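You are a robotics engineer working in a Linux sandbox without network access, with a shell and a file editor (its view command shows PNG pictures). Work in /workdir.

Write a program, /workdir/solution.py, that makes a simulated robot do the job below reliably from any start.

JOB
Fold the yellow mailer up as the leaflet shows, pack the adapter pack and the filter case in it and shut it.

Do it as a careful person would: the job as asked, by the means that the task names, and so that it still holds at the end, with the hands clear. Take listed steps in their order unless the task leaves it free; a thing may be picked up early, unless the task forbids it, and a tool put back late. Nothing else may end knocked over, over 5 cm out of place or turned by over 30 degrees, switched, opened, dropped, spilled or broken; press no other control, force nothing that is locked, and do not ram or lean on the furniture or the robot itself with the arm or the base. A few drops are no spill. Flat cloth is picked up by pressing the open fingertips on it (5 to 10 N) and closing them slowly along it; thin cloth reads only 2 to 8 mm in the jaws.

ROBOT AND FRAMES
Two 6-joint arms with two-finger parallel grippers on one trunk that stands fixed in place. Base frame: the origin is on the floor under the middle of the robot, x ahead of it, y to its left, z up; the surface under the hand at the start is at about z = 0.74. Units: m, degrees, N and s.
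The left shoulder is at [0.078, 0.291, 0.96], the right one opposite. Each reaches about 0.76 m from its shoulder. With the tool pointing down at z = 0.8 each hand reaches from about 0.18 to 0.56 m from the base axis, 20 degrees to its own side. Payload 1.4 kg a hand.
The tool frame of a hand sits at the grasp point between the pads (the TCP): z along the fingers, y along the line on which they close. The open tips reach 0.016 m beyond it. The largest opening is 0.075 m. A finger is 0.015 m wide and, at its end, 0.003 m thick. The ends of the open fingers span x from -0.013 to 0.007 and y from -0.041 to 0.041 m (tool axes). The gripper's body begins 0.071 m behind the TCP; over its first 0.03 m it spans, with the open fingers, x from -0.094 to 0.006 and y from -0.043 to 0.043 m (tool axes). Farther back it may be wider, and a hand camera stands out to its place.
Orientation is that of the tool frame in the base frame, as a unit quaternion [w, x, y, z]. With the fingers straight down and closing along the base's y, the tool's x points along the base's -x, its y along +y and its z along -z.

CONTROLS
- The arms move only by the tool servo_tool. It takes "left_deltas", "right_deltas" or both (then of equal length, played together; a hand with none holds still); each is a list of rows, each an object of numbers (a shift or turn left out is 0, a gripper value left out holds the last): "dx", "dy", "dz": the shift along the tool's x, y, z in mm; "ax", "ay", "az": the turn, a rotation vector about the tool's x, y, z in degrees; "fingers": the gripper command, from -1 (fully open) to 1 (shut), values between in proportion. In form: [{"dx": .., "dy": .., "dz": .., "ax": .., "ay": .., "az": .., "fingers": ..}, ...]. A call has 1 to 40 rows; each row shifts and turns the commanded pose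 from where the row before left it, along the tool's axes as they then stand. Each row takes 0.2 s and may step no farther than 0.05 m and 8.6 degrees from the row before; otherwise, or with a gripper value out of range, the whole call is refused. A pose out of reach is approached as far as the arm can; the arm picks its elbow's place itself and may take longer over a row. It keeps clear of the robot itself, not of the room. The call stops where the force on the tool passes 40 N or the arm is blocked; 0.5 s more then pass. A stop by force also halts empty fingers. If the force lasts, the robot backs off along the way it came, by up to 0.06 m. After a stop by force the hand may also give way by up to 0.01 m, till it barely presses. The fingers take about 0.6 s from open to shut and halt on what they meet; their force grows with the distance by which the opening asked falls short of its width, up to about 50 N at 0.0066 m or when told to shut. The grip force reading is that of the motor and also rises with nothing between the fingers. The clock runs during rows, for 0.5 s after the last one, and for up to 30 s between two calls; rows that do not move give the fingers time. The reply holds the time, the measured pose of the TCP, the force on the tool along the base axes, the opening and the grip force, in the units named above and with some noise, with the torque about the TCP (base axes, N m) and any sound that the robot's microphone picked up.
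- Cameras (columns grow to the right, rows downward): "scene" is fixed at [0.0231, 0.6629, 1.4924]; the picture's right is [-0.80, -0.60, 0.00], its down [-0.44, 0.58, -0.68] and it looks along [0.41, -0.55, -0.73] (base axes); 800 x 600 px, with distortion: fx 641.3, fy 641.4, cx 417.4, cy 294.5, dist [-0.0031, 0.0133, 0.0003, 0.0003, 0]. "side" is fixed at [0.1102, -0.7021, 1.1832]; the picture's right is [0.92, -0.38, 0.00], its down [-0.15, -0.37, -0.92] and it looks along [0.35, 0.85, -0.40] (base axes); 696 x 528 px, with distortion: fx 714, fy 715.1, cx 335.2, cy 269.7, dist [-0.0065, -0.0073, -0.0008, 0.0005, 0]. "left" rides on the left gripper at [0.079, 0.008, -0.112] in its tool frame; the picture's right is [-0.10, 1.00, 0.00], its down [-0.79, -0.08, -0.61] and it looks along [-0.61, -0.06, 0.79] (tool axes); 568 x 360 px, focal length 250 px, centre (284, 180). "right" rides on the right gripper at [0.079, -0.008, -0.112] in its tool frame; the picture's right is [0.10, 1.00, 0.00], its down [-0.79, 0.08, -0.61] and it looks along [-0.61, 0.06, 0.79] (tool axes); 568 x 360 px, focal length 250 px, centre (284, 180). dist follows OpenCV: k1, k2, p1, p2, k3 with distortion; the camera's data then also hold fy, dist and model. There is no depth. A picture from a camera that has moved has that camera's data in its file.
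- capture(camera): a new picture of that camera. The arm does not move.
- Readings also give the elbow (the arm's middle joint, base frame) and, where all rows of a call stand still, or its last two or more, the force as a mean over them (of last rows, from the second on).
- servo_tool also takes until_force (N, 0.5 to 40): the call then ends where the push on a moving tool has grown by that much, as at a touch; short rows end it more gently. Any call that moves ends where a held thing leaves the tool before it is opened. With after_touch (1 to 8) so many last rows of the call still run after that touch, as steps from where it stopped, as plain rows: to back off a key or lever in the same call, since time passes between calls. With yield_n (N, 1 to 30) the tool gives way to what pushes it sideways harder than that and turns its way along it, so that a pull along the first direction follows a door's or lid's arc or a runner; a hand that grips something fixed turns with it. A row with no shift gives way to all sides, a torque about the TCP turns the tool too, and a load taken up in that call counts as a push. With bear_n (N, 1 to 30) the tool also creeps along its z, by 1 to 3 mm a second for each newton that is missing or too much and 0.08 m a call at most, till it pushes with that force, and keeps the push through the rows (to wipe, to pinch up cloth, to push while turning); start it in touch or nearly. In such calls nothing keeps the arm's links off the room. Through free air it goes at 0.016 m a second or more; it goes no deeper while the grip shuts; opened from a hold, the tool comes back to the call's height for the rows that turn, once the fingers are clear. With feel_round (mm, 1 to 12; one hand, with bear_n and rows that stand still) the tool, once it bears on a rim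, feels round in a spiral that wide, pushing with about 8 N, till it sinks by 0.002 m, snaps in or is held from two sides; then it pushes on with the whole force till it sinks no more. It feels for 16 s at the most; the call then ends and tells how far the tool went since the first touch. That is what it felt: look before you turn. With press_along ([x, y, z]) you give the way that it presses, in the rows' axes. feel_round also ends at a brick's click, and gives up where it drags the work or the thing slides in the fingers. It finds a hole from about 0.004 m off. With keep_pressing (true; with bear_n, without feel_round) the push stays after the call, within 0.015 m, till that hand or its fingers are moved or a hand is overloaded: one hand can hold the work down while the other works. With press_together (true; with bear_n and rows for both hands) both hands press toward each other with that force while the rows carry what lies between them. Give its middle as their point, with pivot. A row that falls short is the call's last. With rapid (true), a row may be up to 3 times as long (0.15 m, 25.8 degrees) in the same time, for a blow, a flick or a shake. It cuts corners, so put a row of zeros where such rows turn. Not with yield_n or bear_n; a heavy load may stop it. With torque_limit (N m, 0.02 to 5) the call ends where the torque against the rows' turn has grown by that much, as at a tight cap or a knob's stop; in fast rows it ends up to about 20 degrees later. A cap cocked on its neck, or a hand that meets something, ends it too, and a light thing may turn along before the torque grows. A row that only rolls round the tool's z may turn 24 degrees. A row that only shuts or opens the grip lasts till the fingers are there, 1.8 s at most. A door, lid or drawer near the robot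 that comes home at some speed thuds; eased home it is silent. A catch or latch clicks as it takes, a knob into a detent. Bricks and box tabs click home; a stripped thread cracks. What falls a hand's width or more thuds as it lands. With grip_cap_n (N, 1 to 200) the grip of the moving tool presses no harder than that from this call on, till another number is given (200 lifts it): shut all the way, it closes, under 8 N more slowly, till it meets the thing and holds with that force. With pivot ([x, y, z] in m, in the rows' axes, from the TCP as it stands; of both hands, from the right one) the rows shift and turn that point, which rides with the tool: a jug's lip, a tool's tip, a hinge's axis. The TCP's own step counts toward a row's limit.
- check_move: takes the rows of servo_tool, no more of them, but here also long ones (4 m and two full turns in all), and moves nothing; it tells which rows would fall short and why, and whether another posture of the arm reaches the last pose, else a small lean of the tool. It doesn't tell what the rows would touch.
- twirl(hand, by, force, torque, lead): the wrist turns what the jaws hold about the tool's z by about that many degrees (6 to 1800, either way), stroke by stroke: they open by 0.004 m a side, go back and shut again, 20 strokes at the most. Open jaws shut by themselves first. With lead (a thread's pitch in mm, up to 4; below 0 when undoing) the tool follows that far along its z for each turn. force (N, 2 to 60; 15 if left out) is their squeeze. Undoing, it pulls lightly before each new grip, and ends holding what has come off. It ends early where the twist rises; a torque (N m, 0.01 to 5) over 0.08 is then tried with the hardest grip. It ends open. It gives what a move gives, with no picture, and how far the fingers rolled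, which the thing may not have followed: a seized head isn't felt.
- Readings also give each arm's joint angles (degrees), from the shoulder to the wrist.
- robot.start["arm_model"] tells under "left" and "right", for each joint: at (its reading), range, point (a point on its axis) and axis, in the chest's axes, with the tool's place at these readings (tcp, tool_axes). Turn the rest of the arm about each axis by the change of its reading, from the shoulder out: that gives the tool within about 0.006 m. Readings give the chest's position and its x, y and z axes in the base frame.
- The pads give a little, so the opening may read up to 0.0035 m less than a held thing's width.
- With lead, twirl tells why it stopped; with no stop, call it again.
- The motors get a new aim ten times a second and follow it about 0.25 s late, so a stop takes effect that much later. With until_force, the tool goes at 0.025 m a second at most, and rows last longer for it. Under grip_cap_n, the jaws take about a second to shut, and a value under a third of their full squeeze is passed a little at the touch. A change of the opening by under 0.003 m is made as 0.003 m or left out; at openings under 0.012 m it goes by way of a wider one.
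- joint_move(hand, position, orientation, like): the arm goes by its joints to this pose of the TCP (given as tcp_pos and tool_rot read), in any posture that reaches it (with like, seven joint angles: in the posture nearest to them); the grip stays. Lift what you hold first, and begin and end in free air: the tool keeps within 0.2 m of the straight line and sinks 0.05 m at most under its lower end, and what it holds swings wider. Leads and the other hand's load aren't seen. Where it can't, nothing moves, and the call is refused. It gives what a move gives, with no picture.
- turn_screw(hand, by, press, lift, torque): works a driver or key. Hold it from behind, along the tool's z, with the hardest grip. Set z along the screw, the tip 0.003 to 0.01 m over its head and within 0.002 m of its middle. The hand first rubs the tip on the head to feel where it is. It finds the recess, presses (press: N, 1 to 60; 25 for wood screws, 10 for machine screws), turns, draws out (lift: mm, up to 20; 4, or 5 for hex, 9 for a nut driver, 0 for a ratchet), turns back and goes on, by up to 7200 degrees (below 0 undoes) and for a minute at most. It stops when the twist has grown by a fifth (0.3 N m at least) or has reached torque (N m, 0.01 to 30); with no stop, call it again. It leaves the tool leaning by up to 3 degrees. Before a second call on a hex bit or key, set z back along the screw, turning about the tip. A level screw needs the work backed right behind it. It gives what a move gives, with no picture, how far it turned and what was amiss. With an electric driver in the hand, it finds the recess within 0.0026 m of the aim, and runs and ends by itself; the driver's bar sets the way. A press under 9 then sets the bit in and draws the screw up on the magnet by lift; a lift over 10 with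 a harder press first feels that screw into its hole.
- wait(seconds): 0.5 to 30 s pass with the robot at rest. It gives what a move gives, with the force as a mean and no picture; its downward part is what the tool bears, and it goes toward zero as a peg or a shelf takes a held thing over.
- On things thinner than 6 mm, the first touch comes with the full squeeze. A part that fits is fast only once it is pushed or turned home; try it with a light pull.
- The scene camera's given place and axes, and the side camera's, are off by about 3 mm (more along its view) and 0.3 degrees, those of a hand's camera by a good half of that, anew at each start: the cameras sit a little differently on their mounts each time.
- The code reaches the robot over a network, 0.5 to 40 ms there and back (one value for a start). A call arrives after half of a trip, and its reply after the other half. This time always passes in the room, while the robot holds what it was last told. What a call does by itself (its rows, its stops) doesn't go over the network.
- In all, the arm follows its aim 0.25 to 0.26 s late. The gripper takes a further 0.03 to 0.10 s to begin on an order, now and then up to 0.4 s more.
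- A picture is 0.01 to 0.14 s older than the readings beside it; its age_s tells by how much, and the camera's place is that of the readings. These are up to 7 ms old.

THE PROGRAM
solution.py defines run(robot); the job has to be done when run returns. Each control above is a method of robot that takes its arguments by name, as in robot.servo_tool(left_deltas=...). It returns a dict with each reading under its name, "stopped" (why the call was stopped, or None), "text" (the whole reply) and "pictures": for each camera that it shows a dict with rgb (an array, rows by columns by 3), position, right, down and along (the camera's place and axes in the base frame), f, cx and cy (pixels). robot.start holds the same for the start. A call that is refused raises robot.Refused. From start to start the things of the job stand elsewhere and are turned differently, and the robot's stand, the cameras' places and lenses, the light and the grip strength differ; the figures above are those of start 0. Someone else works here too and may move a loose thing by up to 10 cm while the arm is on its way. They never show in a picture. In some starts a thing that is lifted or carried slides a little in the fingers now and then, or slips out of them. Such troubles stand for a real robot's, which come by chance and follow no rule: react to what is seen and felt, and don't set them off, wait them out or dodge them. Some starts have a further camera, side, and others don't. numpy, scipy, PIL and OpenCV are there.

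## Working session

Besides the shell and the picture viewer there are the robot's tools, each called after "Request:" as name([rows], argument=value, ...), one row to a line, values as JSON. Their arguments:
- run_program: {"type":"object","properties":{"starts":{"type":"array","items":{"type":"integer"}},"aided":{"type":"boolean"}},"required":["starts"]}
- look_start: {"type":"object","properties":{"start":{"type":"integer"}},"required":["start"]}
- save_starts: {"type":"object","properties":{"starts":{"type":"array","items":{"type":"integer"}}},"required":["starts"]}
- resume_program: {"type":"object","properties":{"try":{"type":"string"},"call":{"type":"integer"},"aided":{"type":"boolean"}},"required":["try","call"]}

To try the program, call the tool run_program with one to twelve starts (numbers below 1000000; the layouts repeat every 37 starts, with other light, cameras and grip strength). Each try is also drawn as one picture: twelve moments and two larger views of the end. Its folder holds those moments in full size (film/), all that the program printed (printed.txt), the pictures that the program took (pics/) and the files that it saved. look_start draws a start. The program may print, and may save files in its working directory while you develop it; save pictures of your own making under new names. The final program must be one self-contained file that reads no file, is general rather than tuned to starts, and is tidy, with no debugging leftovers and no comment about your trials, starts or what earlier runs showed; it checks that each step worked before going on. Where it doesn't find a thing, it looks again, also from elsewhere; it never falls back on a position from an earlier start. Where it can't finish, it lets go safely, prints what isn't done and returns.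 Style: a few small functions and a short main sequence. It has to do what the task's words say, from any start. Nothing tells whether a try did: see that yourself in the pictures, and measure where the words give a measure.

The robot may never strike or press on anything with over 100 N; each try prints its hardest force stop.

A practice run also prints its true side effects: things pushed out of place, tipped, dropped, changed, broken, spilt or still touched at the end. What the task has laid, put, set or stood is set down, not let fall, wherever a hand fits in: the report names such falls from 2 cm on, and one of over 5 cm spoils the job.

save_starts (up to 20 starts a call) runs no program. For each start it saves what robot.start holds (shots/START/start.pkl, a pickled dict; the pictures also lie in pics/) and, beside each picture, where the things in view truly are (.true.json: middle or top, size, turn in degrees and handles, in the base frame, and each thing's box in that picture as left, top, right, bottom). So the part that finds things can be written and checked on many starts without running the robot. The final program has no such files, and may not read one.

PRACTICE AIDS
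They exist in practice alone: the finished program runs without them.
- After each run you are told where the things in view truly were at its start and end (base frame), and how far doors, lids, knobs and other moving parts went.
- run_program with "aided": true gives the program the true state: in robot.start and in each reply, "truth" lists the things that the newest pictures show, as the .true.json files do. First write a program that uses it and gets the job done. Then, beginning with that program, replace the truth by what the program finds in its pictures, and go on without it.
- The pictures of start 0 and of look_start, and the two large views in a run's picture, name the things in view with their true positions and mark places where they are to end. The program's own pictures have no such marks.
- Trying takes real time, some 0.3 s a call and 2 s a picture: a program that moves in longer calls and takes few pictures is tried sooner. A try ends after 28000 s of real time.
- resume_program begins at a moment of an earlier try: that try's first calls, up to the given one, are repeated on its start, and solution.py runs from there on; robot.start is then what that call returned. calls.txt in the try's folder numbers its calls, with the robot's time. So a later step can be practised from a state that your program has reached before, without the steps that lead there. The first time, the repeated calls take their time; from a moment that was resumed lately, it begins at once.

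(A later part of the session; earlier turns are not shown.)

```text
truly, parts that move: yellow mailer front wall turns from 90 (shut) to 0 (open) degrees: 0 at the start, 0 to 141.8 on the way, 89.2 at the end; yellow mailer left front ear turns from 90 (shut) to 0 (open) degrees: -0 at the start, -14.3 to 143.9 on the way, 89.5 at the end; yellow mailer right front ear turns from 90 (shut) to 0 (open) degrees: -0 at the start, -14.3 to 141.6 on the way, 89.5 at the end; yellow mailer left outer wall turns from 90 (shut) to 0 (open) degrees: -0 at the start, -0 to 90.4 on the way, 89.6 at the end; yellow mailer left wall top turns from 90 (shut) to 0 (open) degrees: 0 at the start, -0.5 to 99 on the way, 83.4 at the end; yellow mailer left inner wall turns from 90 (shut) to 0 (open) degrees: 0 at the start, 0 to 111 on the way, 95.8 at the end; yellow mailer right outer wall turns from 90 (shut) to 0 (open) degrees: -0 at the start, -0.2 to 90.4 on the way, 89.6 at the end; yellow mailer back wall turns from 90 (shut) to 0 (open) degrees: -0 at the start, -0.2 to 155.5 on the way, 91.2 at the end
  solved 2.0 [5, 5] [456.5 165.3  36.5] [453. 165.  36.]
slide the mailer within reach x3
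  solved 2.3 [5, 5] [398.7 146.3  12.9] [395. 143.  12.]

start 2980: the program ran to its end; ended at 643 s after 315 calls; force stops 0; side effects: none; picture: runs/119_start2980/film.png
truly, at the start (base frame, m): yellow mailer middle [0.402, 0.088, 0.741], turned -115.0 degrees; adapter pack middle [0.421, -0.221, 0.753], turned -84.0 degrees; yellow mailer inside top [0.405, 0.087, 0.743], turned -115.0 degrees; filter case middle [0.331, -0.23, 0.752], turned -84.0 degrees; yellow mailer front wall middle [0.323, 0.125, 0.741], turned to 0.0 degrees (shut 90.0, open 0.0); yellow mailer right front ear middle [0.278, 0.025, 0.741], turned to -0.0 degrees (shut 90.0, open 0.0); yellow mailer left front ear middle [0.371, 0.224, 0.741], turned to -0.0 degrees (shut 90.0, open 0.0); yellow mailer right inner wall middle [0.323, -0.08, 0.741], turned to 0.0 degrees (shut 90.0, open 0.0); yellow mailer right wall top middle [0.337, -0.05, 0.741], turned to 0.0 degrees (shut 90.0, open 0.0); goods tray middle [0.376, -0.225, 0.746], turned -84.0 degrees; yellow mailer right outer wall middle [0.351, -0.019, 0.741], turned to -0.0 degrees (shut 90.0, open 0.0); yellow mailer left outer wall middle [0.452, 0.196, 0.741], turned to -0.0 degrees (shut 90.0, open 0.0); yellow mailer right back ear middle [0.433, -0.048, 0.741], turned to 0.0 degrees (shut 90.0, open 0.0); yellow mailer back wall middle [0.481, 0.051, 0.741], turned to -0.0 degrees (shut 90.0, open 0.0); yellow mailer left wall top middle [0.467, 0.227, 0.741], turned to 0.0 degrees (shut 90.0, open 0.0); yellow mailer left inner wall middle [0.481, 0.257, 0.741], turned to 0.0 degrees (shut 90.0, open 0.0)
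truly, at the end (base frame, m): yellow mailer middle [0.397, 0.149, 0.741], turned -80.0 degrees; adapter pack middle [0.389, 0.183, 0.752], turned -80.0 degrees; yellow mailer inside top [0.401, 0.15, 0.743], turned -80.0 degrees; filter case middle [0.408, 0.115, 0.751], turned -169.0 degrees; yellow mailer left wall top middle [0.382, 0.233, 0.803], turned to 84.3 degrees (shut 90.0, open 0.0); yellow mailer right wall top middle [0.412, 0.065, 0.803], turned to 82.4 degrees (shut 90.0, open 0.0); yellow mailer left front ear middle [0.351, 0.227, 0.771], turned to 89.5 degrees (shut 90.0, open 0.0); yellow mailer right front ear middle [0.38, 0.06, 0.771], turned to 89.5 degrees (shut 90.0, open 0.0); yellow mailer left outer wall middle [0.381, 0.236, 0.772], turned to 89.6 degrees (shut 90.0, open 0.0); yellow mailer right outer wall middle [0.412, 0.062, 0.772], turned to 89.6 degrees (shut 90.0, open 0.0); yellow mailer left lid wing middle [0.384, 0.225, 0.778], turned to 90.5 degrees (shut 90.0, open 0.0); yellow mailer right lid wing middle [0.411, 0.074, 0.778], turned to 92.4 degrees (shut 90.0, open 0.0); yellow mailer right inner wall middle [0.411, 0.069, 0.773], turned to 96.8 degrees (shut 90.0, open 0.0); yellow mailer left inner wall middle [0.383, 0.229, 0.773], turned to 95.0 degrees (shut 90.0, open 0.0); yellow mailer left back ear middle [0.412, 0.238, 0.77], turned to 89.5 degrees (shut 90.0, open 0.0); yellow mailer right back ear middle [0.442, 0.071, 0.77], turned to 89.5 degrees (shut 90.0, open 0.0)
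truly, parts that move: yellow mailer front wall turns from 90 (shut) to 0 (open) degrees: 0 at the start, 0 to 141.6 on the way, 89.2 at the end; yellow mailer right front ear turns from 90 (shut) to 0 (open) degrees: -0 at the start, -14 to 143.6 on the way, 89.5 at the end; yellow mailer left front ear turns from 90 (shut) to 0 (open) degrees: -0 at the start, -14 to 142 on the way, 89.5 at the end; yellow mailer right inner wall turns from 90 (shut) to 0 (open) degrees: 0 at the start, 0 to 110.2 on the way, 96.8 at the end; yellow mailer right wall top turns from 90 (shut) to 0 (open) degrees: 0 at the start, -0.6 to 99.4 on the way, 82.4 at the end; yellow mailer right outer wall turns from 90 (shut) to 0 (open) degrees: -0 at the start, -0.5 to 90.4 on the way, 89.6 at the end; yellow mailer left outer wall turns from 90 (shut) to 0 (open) degrees: -0 at the start, -0 to 90.4 on the way, 89.6 at the end; yellow mailer right back ear turns from 90 (shut) to 0 (open) degrees: 0 at the start, -56.8 to 139.6 on the way, 89.5 at the end
  solved 2.0 [5, 5] [402.5  86.9 -25.4] [402.  88. -25.]
slide the mailer within reach x4
  solved 1.8 [5, 5] [395.1 147.3  10.1] [394. 150.  10.]

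start 2981: the program ran to its end; ended at 626 s after 303 calls; force stops 0; side effects: none; picture: runs/119_start2981/film.png
truly, at the start (base frame, m): yellow mailer middle [0.411, 0.141, 0.741], turned -121.0 degrees; adapter pack middle [0.388, -0.247, 0.753], turned 0.0 degrees; yellow mailer inside top [0.414, 0.139, 0.743], turned -121.0 degrees; filter case middle [0.389, -0.337, 0.752], turned 0.0 degrees; goods tray middle [0.388, -0.292, 0.746], turned 0.0 degrees; yellow mailer right inner wall middle [0.316, -0.02, 0.741], turned to 0.0 degrees (shut 90.0, open 0.0); yellow mailer right wall top middle [0.333, 0.009, 0.741], turned to 0.0 degrees (shut 90.0, open 0.0); yellow mailer right back ear middle [0.429, 0.002, 0.741], turned to 0.0 degrees (shut 90.0, open 0.0); yellow mailer right lid wing middle [0.509, -0.033, 0.741], turned to 0.0 degrees (shut 90.0, open 0.0); yellow mailer right outer wall middle [0.35, 0.038, 0.741], turned to -0.0 degrees (shut 90.0, open 0.0); yellow mailer left front ear middle [0.393, 0.279, 0.741], turned to -0.0 degrees (shut 90.0, open 0.0); yellow mailer right front ear middle [0.281, 0.09, 0.741], turned to -0.0 degrees (shut 90.0, open 0.0); yellow mailer back wall middle [0.486, 0.096, 0.741], turned to -0.0 degrees (shut 90.0, open 0.0); yellow mailer lid middle [0.559, 0.053, 0.741], turned to -0.0 degrees (shut 90.0, open 0.0); yellow mailer front wall middle [0.337, 0.185, 0.741], turned to 0.0 degrees (shut 90.0, open 0.0); yellow mailer left inner wall middle [0.506, 0.301, 0.741], turned to 0.0 degrees (shut 90.0, open 0.0)
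truly, at the end (base frame, m): yellow mailer middle [0.413, 0.145, 0.741], turned -83.0 degrees; yellow mailer inside top [0.417, 0.145, 0.743], turned -83.0 degrees; filter case middle [0.413, 0.11, 0.751], turned 9.0 degrees; yellow mailer right wall top middle [0.423, 0.06, 0.803], turned to 82.8 degrees (shut 90.0, open 0.0); yellow mailer left wall top middle [0.403, 0.229, 0.803], turned to 84.1 degrees (shut 90.0, open 0.0); yellow mailer right front ear middle [0.391, 0.057, 0.771], turned to 89.5 degrees (shut 90.0, open 0.0); yellow mailer left front ear middle [0.371, 0.226, 0.771], turned to 89.5 degrees (shut 90.0, open 0.0); yellow mailer right outer wall middle [0.424, 0.057, 0.772], turned to 89.6 degrees (shut 90.0, open 0.0); yellow mailer right lid wing middle [0.423, 0.069, 0.778], turned to 90.5 degrees (shut 90.0, open 0.0); yellow mailer right inner wall middle [0.423, 0.064, 0.773], turned to 96.5 degrees (shut 90.0, open 0.0); yellow mailer left outer wall middle [0.402, 0.233, 0.772], turned to 89.6 degrees (shut 90.0, open 0.0); yellow mailer left lid wing middle [0.404, 0.222, 0.778], turned to 89.0 degrees (shut 90.0, open 0.0); yellow mailer left inner wall middle [0.403, 0.226, 0.773], turned to 95.1 degrees (shut 90.0, open 0.0); yellow mailer right back ear middle [0.454, 0.064, 0.77], turned to 89.5 degrees (shut 90.0, open 0.0); yellow mailer left back ear middle [0.433, 0.233, 0.77], turned to 89.5 degrees (shut 90.0, open 0.0); yellow mailer lid middle [0.413, 0.145, 0.8], turned to 91.2 degrees (shut 90.0, open 0.0)
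truly, parts that move: yellow mailer right inner wall turns from 90 (shut) to 0 (open) degrees: 0 at the start, 0 to 106.2 on the way, 96.5 at the end; yellow mailer right wall top turns from 90 (shut) to 0 (open) degrees: 0 at the start, -0.6 to 99.6 on the way, 82.8 at the end; yellow mailer right back ear turns from 90 (shut) to 0 (open) degrees: 0 at the start, -56.4 to 138.6 on the way, 89.5 at the end; yellow mailer right lid wing turns from 90 (shut) to 0 (open) degrees: 0 at the start, 0 to 152.9 on the way, 90.5 at the end; yellow mailer right outer wall turns from 90 (shut) to 0 (open) degrees: -0 at the start, -0.2 to 90.4 on the way, 89.6 at the end; yellow mailer left front ear turns from 90 (shut) to 0 (open) degrees: -0 at the start, -12.5 to 139.7 on the way, 89.5 at the end; yellow mailer right front ear turns from 90 (shut) to 0 (open) degrees: -0 at the start, -12.5 to 140.5 on the way, 89.5 at the end; yellow mailer back wall turns from 90 (shut) to 0 (open) degrees: -0 at the start, -0.2 to 155.5 on the way, 91.2 at the end
  solved 2.2 [5, 5] [405.3 139.8 -30.9] [411. 141. -31.]
slide the mailer within reach x3
  solved 1.4 [5, 5] [391.9 144.3   9.2] [399. 145.   9.]

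start 2982: the program ran to its end; ended at 654 s after 327 calls; force stops 0; side effects: none; picture: runs/119_start2982/film.png
truly, at the start (base frame, m): yellow mailer middle [0.467, 0.064, 0.741], turned -21.0 degrees; adapter pack middle [0.551, -0.239, 0.753], turned -69.0 degrees; yellow mailer inside top [0.468, 0.067, 0.743], turned -21.0 degrees; filter case middle [0.466, -0.271, 0.752], turned -69.0 degrees; yellow mailer left lid wing middle [0.435, 0.261, 0.741], turned to 0.0 degrees (shut 90.0, open 0.0); yellow mailer tuck flap middle [0.556, 0.301, 0.741], turned to -0.0 degrees (shut 90.0, open 0.0); yellow mailer left back ear middle [0.394, 0.183, 0.741], turned to 0.0 degrees (shut 90.0, open 0.0); yellow mailer lid middle [0.528, 0.225, 0.741], turned to -0.0 degrees (shut 90.0, open 0.0); teal t-shirt middle [0.669, -0.482, 0.79], its own corners (two of the hem, then the upper outer ends) [[0.626, -0.58, 0.746], [0.644, -0.548, 0.745], [0.709, -0.579, 0.775], [0.694, -0.578, 0.748]], the middle of its top edge [0.69, -0.423, 0.823], 12% lying open; yellow mailer left inner wall middle [0.293, 0.13, 0.741], turned to 0.0 degrees (shut 90.0, open 0.0); goods tray middle [0.508, -0.255, 0.746], turned -69.0 degrees; yellow mailer left wall top middle [0.324, 0.118, 0.741], turned to 0.0 degrees (shut 90.0, open 0.0); yellow mailer back wall middle [0.497, 0.145, 0.741], turned to -0.0 degrees (shut 90.0, open 0.0); washing basket middle [0.675, -0.478, 0.775], turned 180.0 degrees; yellow mailer left outer wall middle [0.355, 0.106, 0.741], turned to -0.0 degrees (shut 90.0, open 0.0)
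truly, at the end (base frame, m): yellow mailer middle [0.4, 0.129, 0.741], turned -85.0 degrees; adapter pack middle [0.393, 0.163, 0.752], turned -83.0 degrees; yellow mailer inside top [0.404, 0.13, 0.743], turned -85.0 degrees; filter case middle [0.399, 0.093, 0.751], turned -83.0 degrees; yellow mailer left wall top middle [0.393, 0.214, 0.803], turned to 82.9 degrees (shut 90.0, open 0.0); yellow mailer right wall top middle [0.407, 0.045, 0.803], turned to 82.3 degrees (shut 90.0, open 0.0); yellow mailer left front ear middle [0.361, 0.211, 0.771], turned to 89.5 degrees (shut 90.0, open 0.0); yellow mailer right front ear middle [0.376, 0.042, 0.771], turned to 89.5 degrees (shut 90.0, open 0.0); yellow mailer left outer wall middle [0.392, 0.218, 0.772], turned to 89.6 degrees (shut 90.0, open 0.0); yellow mailer right outer wall middle [0.408, 0.041, 0.772], turned to 89.6 degrees (shut 90.0, open 0.0); yellow mailer left lid wing middle [0.394, 0.206, 0.778], turned to 89.2 degrees (shut 90.0, open 0.0); yellow mailer right lid wing middle [0.407, 0.053, 0.778], turned to 91.6 degrees (shut 90.0, open 0.0); yellow mailer left inner wall middle [0.393, 0.21, 0.773], turned to 96.4 degrees (shut 90.0, open 0.0); yellow mailer right inner wall middle [0.407, 0.048, 0.773], turned to 97.0 degrees (shut 90.0, open 0.0); yellow mailer left back ear middle [0.424, 0.217, 0.77], turned to 89.5 degrees (shut 90.0, open 0.0); yellow mailer right back ear middle [0.438, 0.047, 0.77], turned to 89.5 degrees (shut 90.0, open 0.0)
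truly, parts that move: yellow mailer left lid wing turns from 90 (shut) to 0 (open) degrees: 0 at the start, 0 to 150.5 on the way, 89.2 at the end; yellow mailer tuck flap turns from 90 (shut) to 0 (open) degrees: -0 at the start, -1.4 to 120.9 on the way, 88.4 at the end; yellow mailer left back ear turns from 90 (shut) to 0 (open) degrees: 0 at the start, -54.5 to 138.8 on the way, 89.5 at the end; yellow mailer lid turns from 90 (shut) to 0 (open) degrees: -0 at the start, -2.7 to 91.2 on the way, 91.2 at the end; yellow mailer left inner wall turns from 90 (shut) to 0 (open) degrees: 0 at the start, 0 to 110 on the way, 96.4 at the end; yellow mailer left wall top turns from 90 (shut) to 0 (open) degrees: 0 at the start, -0.4 to 99.4 on the way, 82.9 at the end; yellow mailer back wall turns from 90 (shut) to 0 (open) degrees: -0 at the start, -2 to 155.3 on the way, 91.2 at the end; yellow mailer left outer wall turns from 90 (shut) to 0 (open) degrees: -0 at the start, -0 to 90.4 on the way, 89.6 at the end
  solved 2.5 [5, 5] [474.4  68.1  69.7] [467.  64.  69.]
slide the mailer within reach x5
  solved 2.7 [5, 5] [398.8 145.2   9.8] [390. 139.   9.]

start 2983: the program ran to its end; ended at 617 s after 293 calls; force stops 0; side effects: none; picture: runs/119_start2983/film.png
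truly, at the start (base frame, m): yellow mailer middle [0.416, 0.181, 0.741], turned -84.0 degrees; adapter pack middle [0.428, -0.169, 0.753], turned 6.0 degrees; yellow mailer inside top [0.42, 0.182, 0.743], turned -84.0 degrees; filter case middle [0.437, -0.258, 0.752], turned 6.0 degrees; yellow mailer front wall middle [0.329, 0.172, 0.741], turned to 0.0 degrees (shut 90.0, open 0.0); yellow mailer right front ear middle [0.342, 0.063, 0.741], turned to -0.0 degrees (shut 90.0, open 0.0); yellow mailer left front ear middle [0.319, 0.282, 0.741], turned to -0.0 degrees (shut 90.0, open 0.0); yellow mailer right outer wall middle [0.428, 0.063, 0.741], turned to -0.0 degrees (shut 90.0, open 0.0); yellow mailer right wall top middle [0.431, 0.029, 0.741], turned to 0.0 degrees (shut 90.0, open 0.0); yellow mailer left outer wall middle [0.403, 0.3, 0.741], turned to -0.0 degrees (shut 90.0, open 0.0); yellow mailer right inner wall middle [0.435, -0.004, 0.741], turned to 0.0 degrees (shut 90.0, open 0.0); yellow mailer back wall middle [0.502, 0.19, 0.741], turned to -0.0 degrees (shut 90.0, open 0.0); yellow mailer left wall top middle [0.4, 0.333, 0.741], turned to 0.0 degrees (shut 90.0, open 0.0); yellow mailer right back ear middle [0.512, 0.081, 0.741], turned to 0.0 degrees (shut 90.0, open 0.0); yellow mailer left inner wall middle [0.397, 0.366, 0.741], turned to 0.0 degrees (shut 90.0, open 0.0); yellow mailer left back ear middle [0.49, 0.299, 0.741], turned to 0.0 degrees (shut 90.0, open 0.0)
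truly, at the end (base frame, m): yellow mailer middle [0.417, 0.152, 0.741], turned -85.0 degrees; adapter pack middle [0.408, 0.188, 0.752], turned 96.0 degrees; yellow mailer inside top [0.421, 0.153, 0.743], turned -85.0 degrees; filter case middle [0.42, 0.118, 0.751], turned 5.0 degrees; yellow mailer left wall top middle [0.409, 0.237, 0.803], turned to 82.9 degrees (shut 90.0, open 0.0); yellow mailer right wall top middle [0.424, 0.067, 0.803], turned to 82.2 degrees (shut 90.0, open 0.0); yellow mailer left front ear middle [0.377, 0.234, 0.771], turned to 89.5 degrees (shut 90.0, open 0.0); yellow mailer right front ear middle [0.393, 0.065, 0.771], turned to 89.5 degrees (shut 90.0, open 0.0); yellow mailer left outer wall middle [0.409, 0.241, 0.772], turned to 89.6 degrees (shut 90.0, open 0.0); yellow mailer left lid wing middle [0.41, 0.229, 0.778], turned to 89.0 degrees (shut 90.0, open 0.0); yellow mailer right outer wall middle [0.425, 0.064, 0.772], turned to 89.6 degrees (shut 90.0, open 0.0); yellow mailer right lid wing middle [0.424, 0.075, 0.778], turned to 89.1 degrees (shut 90.0, open 0.0); yellow mailer left inner wall middle [0.409, 0.233, 0.773], turned to 96.4 degrees (shut 90.0, open 0.0); yellow mailer right inner wall middle [0.424, 0.071, 0.773], turned to 97.1 degrees (shut 90.0, open 0.0); yellow mailer left back ear middle [0.44, 0.24, 0.77], turned to 89.5 degrees (shut 90.0, open 0.0); yellow mailer right back ear middle [0.455, 0.07, 0.77], turned to 89.5 degrees (shut 90.0, open 0.0)
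truly, parts that move: yellow mailer front wall turns from 90 (shut) to 0 (open) degrees: 0 at the start, 0 to 139.9 on the way, 89.2 at the end; yellow mailer right front ear turns from 90 (shut) to 0 (open) degrees: -0 at the start, -10.4 to 140.9 on the way, 89.5 at the end; yellow mailer left front ear turns from 90 (shut) to 0 (open) degrees: -0 at the start, -10.4 to 143.2 on the way, 89.5 at the end; yellow mailer right outer wall turns from 90 (shut) to 0 (open) degrees: -0 at the start, -0.3 to 90.4 on the way, 89.6 at the end; yellow mailer right wall top turns from 90 (shut) to 0 (open) degrees: 0 at the start, -0.6 to 98.6 on the way, 82.2 at the end; yellow mailer left outer wall turns from 90 (shut) to 0 (open) degrees: -0 at the start, -0.1 to 90.4 on the way, 89.6 at the end; yellow mailer right inner wall turns from 90 (shut) to 0 (open) degrees: 0 at the start, 0 to 106.1 on the way, 97.1 at the end; yellow mailer back wall turns from 90 (shut) to 0 (open) degrees: -0 at the start, -0.2 to 155.6 on the way, 91.2 at the end
  solved 2.2 [5, 5] [410.7 182.4   6.1] [416. 181.   6.]
  solved 2.2 [5, 5] [395.1 158.5   6.6] [402. 156.   6.]
pack the filter case: the filter case is not in the fingers
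pack the filter case x2
```

```bash
cd /workdir; cat > endstate.py <<'EOF'
import sys,glob,re,numpy as np
for run in sys.argv[1:]:
  for d in sorted(glob.glob(f'runs/{run}*/log.txt')):
    s={}
    for l in open(d):
        if re.match(r'\d+ ',l):
            for k,v in re.findall(r' (\w+)=(\(.*?\)|-?\d+)',l): s[k]=eval(v)
    M=s['M'];c,n=np.cos(np.radians(M[2])),np.sin(np.radians(M[2]))
    g=lambda p:(round(c*(p[0]-M[0])+n*(p[1]-M[1])),round(-n*(p[0]-M[0])+c*(p[1]-M[1])),p[2],p[4])
    print(d.split('/')[1],{k:s.get(k) for k in 'fw bw lid tf llw rlw'.split()},g(s['ada']),g(s['fil']))
EOF
python endstate.py 119; grep -n -A32 "ACT pack the filter case 1" runs/119_start2983/log.txt | cut -c1-170
```

```text
119_start2972 {'fw': 89, 'bw': 91, 'lid': 91, 'tf': 88, 'llw': 96, 'rlw': 90} (-5, 39, 752, 0) (2, -35, 751, 0)
119_start2973 {'fw': 89, 'bw': 91, 'lid': 91, 'tf': 88, 'llw': 93, 'rlw': 92} (-1, 40, 752, 0) (0, -31, 751, 0)
119_start2974 {'fw': 89, 'bw': 91, 'lid': 91, 'tf': 88, 'llw': 89, 'rlw': 94} (0, 37, 752, 0) (4, -34, 751, 0)
119_start2975 {'fw': 89, 'bw': 91, 'lid': 91, 'tf': 88, 'llw': 90, 'rlw': 92} (-8, 37, 752, 0) (0, -32, 751, 0)
119_start2976 {'fw': 89, 'bw': 91, 'lid': 91, 'tf': 88, 'llw': 92, 'rlw': 93} (-2, 36, 752, 0) (4, -34, 751, 0)
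119_start2977 {'fw': 89, 'bw': 91, 'lid': 91, 'tf': 88, 'llw': 95, 'rlw': 94} (-5, 39, 752, 0) (4, -32, 751, 0)
119_start2978 {'fw': 89, 'bw': 91, 'lid': 91, 'tf': 88, 'llw': 95, 'rlw': 93} (-2, 36, 752, 0) (0, -33, 751, 0)
119_start2979 {'fw': 89, 'bw': 91, 'lid': 91, 'tf': 88, 'llw': 93, 'rlw': 91} (-2, 36, 752, 0) (6, -32, 751, 0)
119_start2980 {'fw': 89, 'bw': 91, 'lid': 91, 'tf': 88, 'llw': 90, 'rlw': 92} (-2, 35, 752, 0) (5, -35, 751, 0)
119_start2981 {'fw': 89, 'bw': 91, 'lid': 91, 'tf': 88, 'llw': 89, 'rlw': 90} (-2, 34, 752, 0) (-4, -35, 751, 0)
119_start2982 {'fw': 89, 'bw': 91, 'lid': 91, 'tf': 88, 'llw': 89, 'rlw': 92} (-4, 34, 752, 0) (-4, -36, 751, 0)
119_start2983 {'fw': 89, 'bw': 91, 'lid': 91, 'tf': 88, 'llw': 89, 'rlw': 89} (-6, 37, 752, 0) (0, -34, 751, 0)
241:ACT pack the filter case 1
242-204 find_good:1212 R[-12,488,239][0,1,-1]w75F[0,1,-1]   
243-205 find_good:1213 capture  
244-  good fil [ 429.8 -261.4   95.5] [ 437. -258.   96.]
245-206 can_reach:630 check_move  
246-207 pick:1264 R[-19,420,109][1,1,2]w75F[-1,0,1]   
247-208 pick:1265 capture  
248-  good fil [ 430.1 -257.    97.8] [ 437. -258.   96.]
249-209 grip:1251 R[14,412,19][16,-3,10]w75F[0,-1,12]  fil=(431,-203,752,7,0) goo=(433,-213,746,6,0) 
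250-210 grip:1252 R[18,412,20][19,-3,11]w0F[0,1,9]  fil=(437,-225,752,8,0) 
251-211 back_off:669 L[-86,173,209][0,0,-2]w20F[0,-1,-1]   
252-212 back_off:669 R[-24,415,199][1,0,-1]w20F[4,0,-1]  fil=(436,-221,752,9,0) 
253-213 survey:755 L[-55,170,170][0,0,0]w0F[-1,0,1] R[-55,169,169][0,-1,-1]w0F[-3,-3,-1]   
254-214 survey:756 capture  
255-215 survey:756 capture  
256-  seen 0.40 0.84 [393.9 156.    5.5] [-7.1  1.  -0.5] 
257-216 park:657 R[-87,353,200][1,-1,0]w0F[1,1,2]   
258-217 see_packed:1204 L[-20,10,130][0,0,0]w75F[-3,1,0]   
259-218 see_packed:1205 capture  
260-  good fil None [ 436. -221.   99.]
261-219 see_packed:1206 L[-55,170,170][0,0,0]w0F[4,1,0]   
262-ACT pack the filter case 2
263-220 find_good:1212 R[-10,488,240][0,0,0]w75F[-1,1,-1]   
264-221 find_good:1213 capture  
265-  good fil [ 428.4 -224.6  100. ] [ 436. -221.   99.]
266-222 can_reach:630 check_move  
267-223 pick:1264 R[-16,383,110][0,0,3]w75F[0,0,2]   
268-224 pick:1265 capture  
269-  good fil [ 428.3 -220.2  100. ] [ 436. -221.   99.]
270-225 grip:1251 R[2,378,10][0,1,1]w75F[-1,-1,2]   
271-226 grip:1252 R[2,378,9][0,0,0]w55F[-1,-1,0]  fil=(436,-221,753,9,0) 
272-227 bring:1316 R[1,378,38][0,1,-1]w55F[1,0,-4]  fil=(435,-221,781,9,0) 
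273-228 bring:1317 R[2,156,39][-1,1,-1]w55F[-4,-5,1]  fil=(415,1,782,5,0) 
```

View /workdir/runs/119_start2983/film.png

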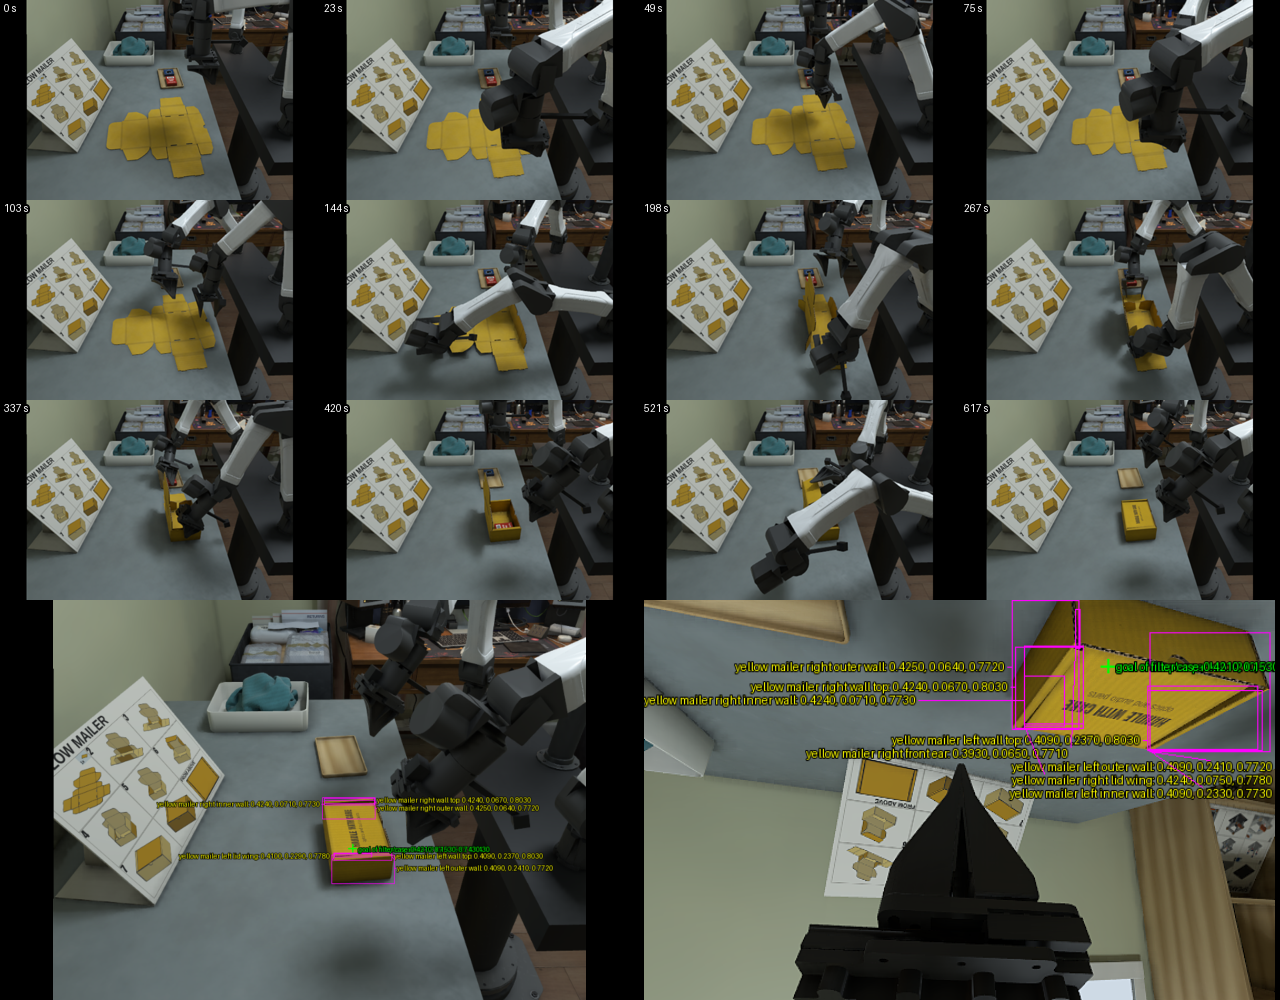

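Request:
run_program(starts=[2984,2985,2986,2987,2988,2989,2990,2991,2992,2993,2994,2995], aided=true)

```text
start 2984: the program ran to its end; ended at 666 s after 311 calls; force stops 0; side effects: none; picture: runs/120_start2984/film.png
truly, at the start (base frame, m): yellow mailer middle [0.452, 0.284, 0.741], turned -98.0 degrees; adapter pack middle [0.433, -0.116, 0.753], turned -163.0 degrees; yellow mailer inside top [0.456, 0.284, 0.743], turned -98.0 degrees; filter case middle [0.407, -0.03, 0.752], turned -163.0 degrees; yellow mailer front wall middle [0.366, 0.297, 0.741], turned to 0.0 degrees (shut 90.0, open 0.0); yellow mailer right front ear middle [0.352, 0.188, 0.741], turned to -0.0 degrees (shut 90.0, open 0.0); yellow mailer left front ear middle [0.383, 0.406, 0.741], turned to -0.0 degrees (shut 90.0, open 0.0); yellow mailer right outer wall middle [0.435, 0.167, 0.741], turned to -0.0 degrees (shut 90.0, open 0.0); yellow mailer left outer wall middle [0.469, 0.402, 0.741], turned to -0.0 degrees (shut 90.0, open 0.0); yellow mailer right wall top middle [0.43, 0.133, 0.741], turned to 0.0 degrees (shut 90.0, open 0.0); yellow mailer left wall top middle [0.474, 0.436, 0.741], turned to 0.0 degrees (shut 90.0, open 0.0); yellow mailer back wall middle [0.538, 0.272, 0.741], turned to -0.0 degrees (shut 90.0, open 0.0); yellow mailer right inner wall middle [0.425, 0.1, 0.741], turned to 0.0 degrees (shut 90.0, open 0.0); yellow mailer left inner wall middle [0.479, 0.469, 0.741], turned to 0.0 degrees (shut 90.0, open 0.0); yellow mailer right back ear middle [0.521, 0.163, 0.741], turned to 0.0 degrees (shut 90.0, open 0.0); yellow mailer left back ear middle [0.553, 0.381, 0.741], turned to 0.0 degrees (shut 90.0, open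 0.0)
truly, at the end (base frame, m): yellow mailer middle [0.402, 0.159, 0.741], turned -80.0 degrees; adapter pack middle [0.393, 0.191, 0.752], turned 100.0 degrees; yellow mailer inside top [0.406, 0.16, 0.743], turned -80.0 degrees; filter case middle [0.41, 0.124, 0.751], turned -170.0 degrees; yellow mailer right wall top middle [0.417, 0.075, 0.803], turned to 82.2 degrees (shut 90.0, open 0.0); yellow mailer left wall top middle [0.387, 0.243, 0.803], turned to 82.0 degrees (shut 90.0, open 0.0); yellow mailer right front ear middle [0.385, 0.07, 0.771], turned to 89.5 degrees (shut 90.0, open 0.0); yellow mailer left front ear middle [0.356, 0.237, 0.771], turned to 89.5 degrees (shut 90.0, open 0.0); yellow mailer right outer wall middle [0.417, 0.072, 0.772], turned to 89.6 degrees (shut 90.0, open 0.0); yellow mailer right lid wing middle [0.416, 0.083, 0.778], turned to 89.7 degrees (shut 90.0, open 0.0); yellow mailer right inner wall middle [0.416, 0.079, 0.773], turned to 97.1 degrees (shut 90.0, open 0.0); yellow mailer left outer wall middle [0.387, 0.246, 0.772], turned to 89.6 degrees (shut 90.0, open 0.0); yellow mailer left inner wall middle [0.388, 0.239, 0.773], turned to 97.2 degrees (shut 90.0, open 0.0); yellow mailer left lid wing middle [0.39, 0.233, 0.778], turned to 95.9 degrees (shut 90.0, open 0.0); goods tray middle [0.42, -0.073, 0.746], turned -163.0 degrees; yellow mailer right back ear middle [0.447, 0.081, 0.77], turned to 89.5 degrees (shut 90.0, open 0.0)
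truly, parts that move: yellow mailer front wall turns from 90 (shut) to 0 (open) degrees: 0 at the start, 0 to 140 on the way, 89.2 at the end; yellow mailer right front ear turns from 90 (shut) to 0 (open) degrees: -0 at the start, -10.5 to 140.5 on the way, 89.5 at the end; yellow mailer left front ear turns from 90 (shut) to 0 (open) degrees: -0 at the start, -10.5 to 141.4 on the way, 89.5 at the end; yellow mailer right outer wall turns from 90 (shut) to 0 (open) degrees: -0 at the start, -0.1 to 90.4 on the way, 89.6 at the end; yellow mailer left outer wall turns from 90 (shut) to 0 (open) degrees: -0 at the start, -0 to 90.4 on the way, 89.6 at the end; yellow mailer right wall top turns from 90 (shut) to 0 (open) degrees: 0 at the start, -0.5 to 99.7 on the way, 82.2 at the end; yellow mailer left wall top turns from 90 (shut) to 0 (open) degrees: 0 at the start, -0.2 to 98.7 on the way, 82 at the end; yellow mailer back wall turns from 90 (shut) to 0 (open) degrees: -0 at the start, -0.2 to 154.5 on the way, 91.2 at the end
  solved 3.2 [5, 5] [448.5 282.7  -8.2] [452. 284.  -8.]
slide the mailer within reach x2
  solved 2.2 [5, 5] [396.2 261.9  13.1] [401. 264.  13.]
fold the right lid wing x2

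start 2985: the program ran to its end; ended at 865 s after 450 calls; force stops 7, the hardest at 40 N; side effects: none; picture: runs/120_start2985/film.png
truly, at the start (base frame, m): yellow mailer middle [0.4, 0.303, 0.741], turned 140.0 degrees; adapter pack middle [0.432, -0.092, 0.753], turned -56.0 degrees; yellow mailer inside top [0.397, 0.3, 0.743], turned 140.0 degrees; filter case middle [0.358, -0.142, 0.752], turned -56.0 degrees; yellow mailer back wall middle [0.343, 0.236, 0.741], turned to -0.0 degrees (shut 90.0, open 0.0); yellow mailer lid middle [0.288, 0.171, 0.741], turned to -0.0 degrees (shut 90.0, open 0.0); yellow mailer right back ear middle [0.261, 0.309, 0.741], turned to 0.0 degrees (shut 90.0, open 0.0); yellow mailer right lid wing middle [0.212, 0.235, 0.741], turned to 0.0 degrees (shut 90.0, open 0.0); yellow mailer right outer wall middle [0.309, 0.38, 0.741], turned to -0.0 degrees (shut 90.0, open 0.0); yellow mailer left back ear middle [0.428, 0.166, 0.741], turned to 0.0 degrees (shut 90.0, open 0.0); yellow mailer left lid wing middle [0.363, 0.106, 0.741], turned to 0.0 degrees (shut 90.0, open 0.0); yellow mailer tuck flap middle [0.235, 0.109, 0.741], turned to -0.0 degrees (shut 90.0, open 0.0); yellow mailer right wall top middle [0.283, 0.402, 0.741], turned to 0.0 degrees (shut 90.0, open 0.0); yellow mailer left outer wall middle [0.49, 0.226, 0.741], turned to -0.0 degrees (shut 90.0, open 0.0); yellow mailer right inner wall middle [0.258, 0.423, 0.741], turned to 0.0 degrees (shut 90.0, open 0.0); yellow mailer front wall middle [0.456, 0.369, 0.741], turned to 0.0 degrees (shut 90.0, open 0.0)
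truly, at the end (base frame, m): yellow mailer middle [0.425, 0.139, 0.741], turned -84.0 degrees; adapter pack middle [0.419, 0.175, 0.752], turned -82.0 degrees; yellow mailer inside top [0.429, 0.139, 0.743], turned -84.0 degrees; filter case middle [0.434, 0.103, 0.751], turned -82.0 degrees; yellow mailer right wall top middle [0.434, 0.054, 0.803], turned to 83.0 degrees (shut 90.0, open 0.0); yellow mailer left wall top middle [0.416, 0.223, 0.803], turned to 83.7 degrees (shut 90.0, open 0.0); yellow mailer right front ear middle [0.402, 0.051, 0.771], turned to 89.5 degrees (shut 90.0, open 0.0); yellow mailer left front ear middle [0.384, 0.22, 0.771], turned to 89.5 degrees (shut 90.0, open 0.0); yellow mailer right outer wall middle [0.434, 0.051, 0.772], turned to 89.6 degrees (shut 90.0, open 0.0); yellow mailer right lid wing middle [0.434, 0.063, 0.778], turned to 91.0 degrees (shut 90.0, open 0.0); yellow mailer left outer wall middle [0.415, 0.227, 0.772], turned to 89.6 degrees (shut 90.0, open 0.0); yellow mailer right inner wall middle [0.433, 0.058, 0.773], turned to 96.3 degrees (shut 90.0, open 0.0); yellow mailer left lid wing middle [0.417, 0.216, 0.778], turned to 89.0 degrees (shut 90.0, open 0.0); yellow mailer left inner wall middle [0.416, 0.22, 0.773], turned to 95.6 degrees (shut 90.0, open 0.0); goods tray middle [0.395, -0.118, 0.746], turned -56.0 degrees; yellow mailer right back ear middle [0.465, 0.057, 0.77], turned to 89.5 degrees (shut 90.0, open 0.0)
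truly, parts that move: yellow mailer back wall turns from 90 (shut) to 0 (open) degrees: -0 at the start, -0.5 to 155.5 on the way, 91.2 at the end; yellow mailer lid turns from 90 (shut) to 0 (open) degrees: -0 at the start, -2.4 to 91.2 on the way, 91.2 at the end; yellow mailer right back ear turns from 90 (shut) to 0 (open) degrees: 0 at the start, -56.4 to 142.4 on the way, 89.5 at the end; yellow mailer right lid wing turns from 90 (shut) to 0 (open) degrees: 0 at the start, 0 to 152.9 on the way, 91 at the end; yellow mailer right outer wall turns from 90 (shut) to 0 (open) degrees: -0 at the start, -0.3 to 90.4 on the way, 89.6 at the end; yellow mailer left back ear turns from 90 (shut) to 0 (open) degrees: 0 at the start, -55.2 to 138.5 on the way, 89.5 at the end; yellow mailer left lid wing turns from 90 (shut) to 0 (open) degrees: 0 at the start, 0 to 147.4 on the way, 89 at the end; yellow mailer tuck flap turns from 90 (shut) to 0 (open) degrees: -0 at the start, -0 to 119.8 on the way, 88.4 at the end
  solved 2.3 [5, 5] [ 388.4  307.3 -130.1] [ 400.  303. -130.]
  !STOP 57 drag stopped in row 14 (right hand): the force on the tool passed its limit at 40 N (the readings are fro
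  !STOP 59 drag stopped in row 1 (right hand): the force on the tool passed its limit at 40 N (the readings are from
  !STOP 86 drag stopped in row 13 (left hand): the force on the tool passed its limit at 40 N (the readings are from
  !STOP 87 drag stopped in row 1 (right hand): the force on the tool passed its limit at 40 N (the readings are from
  !STOP 90 drag stopped in row 3 (right hand): the force on the tool passed its limit at 40 N (the readings are from
slide the mailer within reach x7
  solved 2.1 [5, 5] [387.8 211.5   7.7] [400. 206.   7.]
  !STOP 194 catch_front_wall stopped in row 2 (left hand): the force on the tool passed its limit at 40 N (the readings are from 
fold the front wall x7
  !STOP 235 fold_back_wall stopped in row 17 (right hand): the force on the tool passed its limit at 40 N (the readings are fro
fold the back wall x2

start 2986: the program ran to its end; ended at 633 s after 311 calls; force stops 0; side effects: none; picture: runs/120_start2986/film.png
truly, at the start (base frame, m): yellow mailer middle [0.467, 0.241, 0.741], turned -67.0 degrees; adapter pack middle [0.483, -0.104, 0.753], turned -85.0 degrees; yellow mailer inside top [0.471, 0.243, 0.743], turned -67.0 degrees; filter case middle [0.394, -0.112, 0.752], turned -85.0 degrees; yellow mailer left inner wall middle [0.393, 0.412, 0.741], turned to 0.0 degrees (shut 90.0, open 0.0); yellow mailer left wall top middle [0.406, 0.381, 0.741], turned to 0.0 degrees (shut 90.0, open 0.0); yellow mailer left front ear middle [0.345, 0.308, 0.741], turned to -0.0 degrees (shut 90.0, open 0.0); yellow mailer left outer wall middle [0.42, 0.35, 0.741], turned to -0.0 degrees (shut 90.0, open 0.0); yellow mailer left back ear middle [0.502, 0.376, 0.741], turned to 0.0 degrees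 (shut 90.0, open 0.0); yellow mailer front wall middle [0.387, 0.207, 0.741], turned to 0.0 degrees (shut 90.0, open 0.0); goods tray middle [0.439, -0.108, 0.746], turned -85.0 degrees
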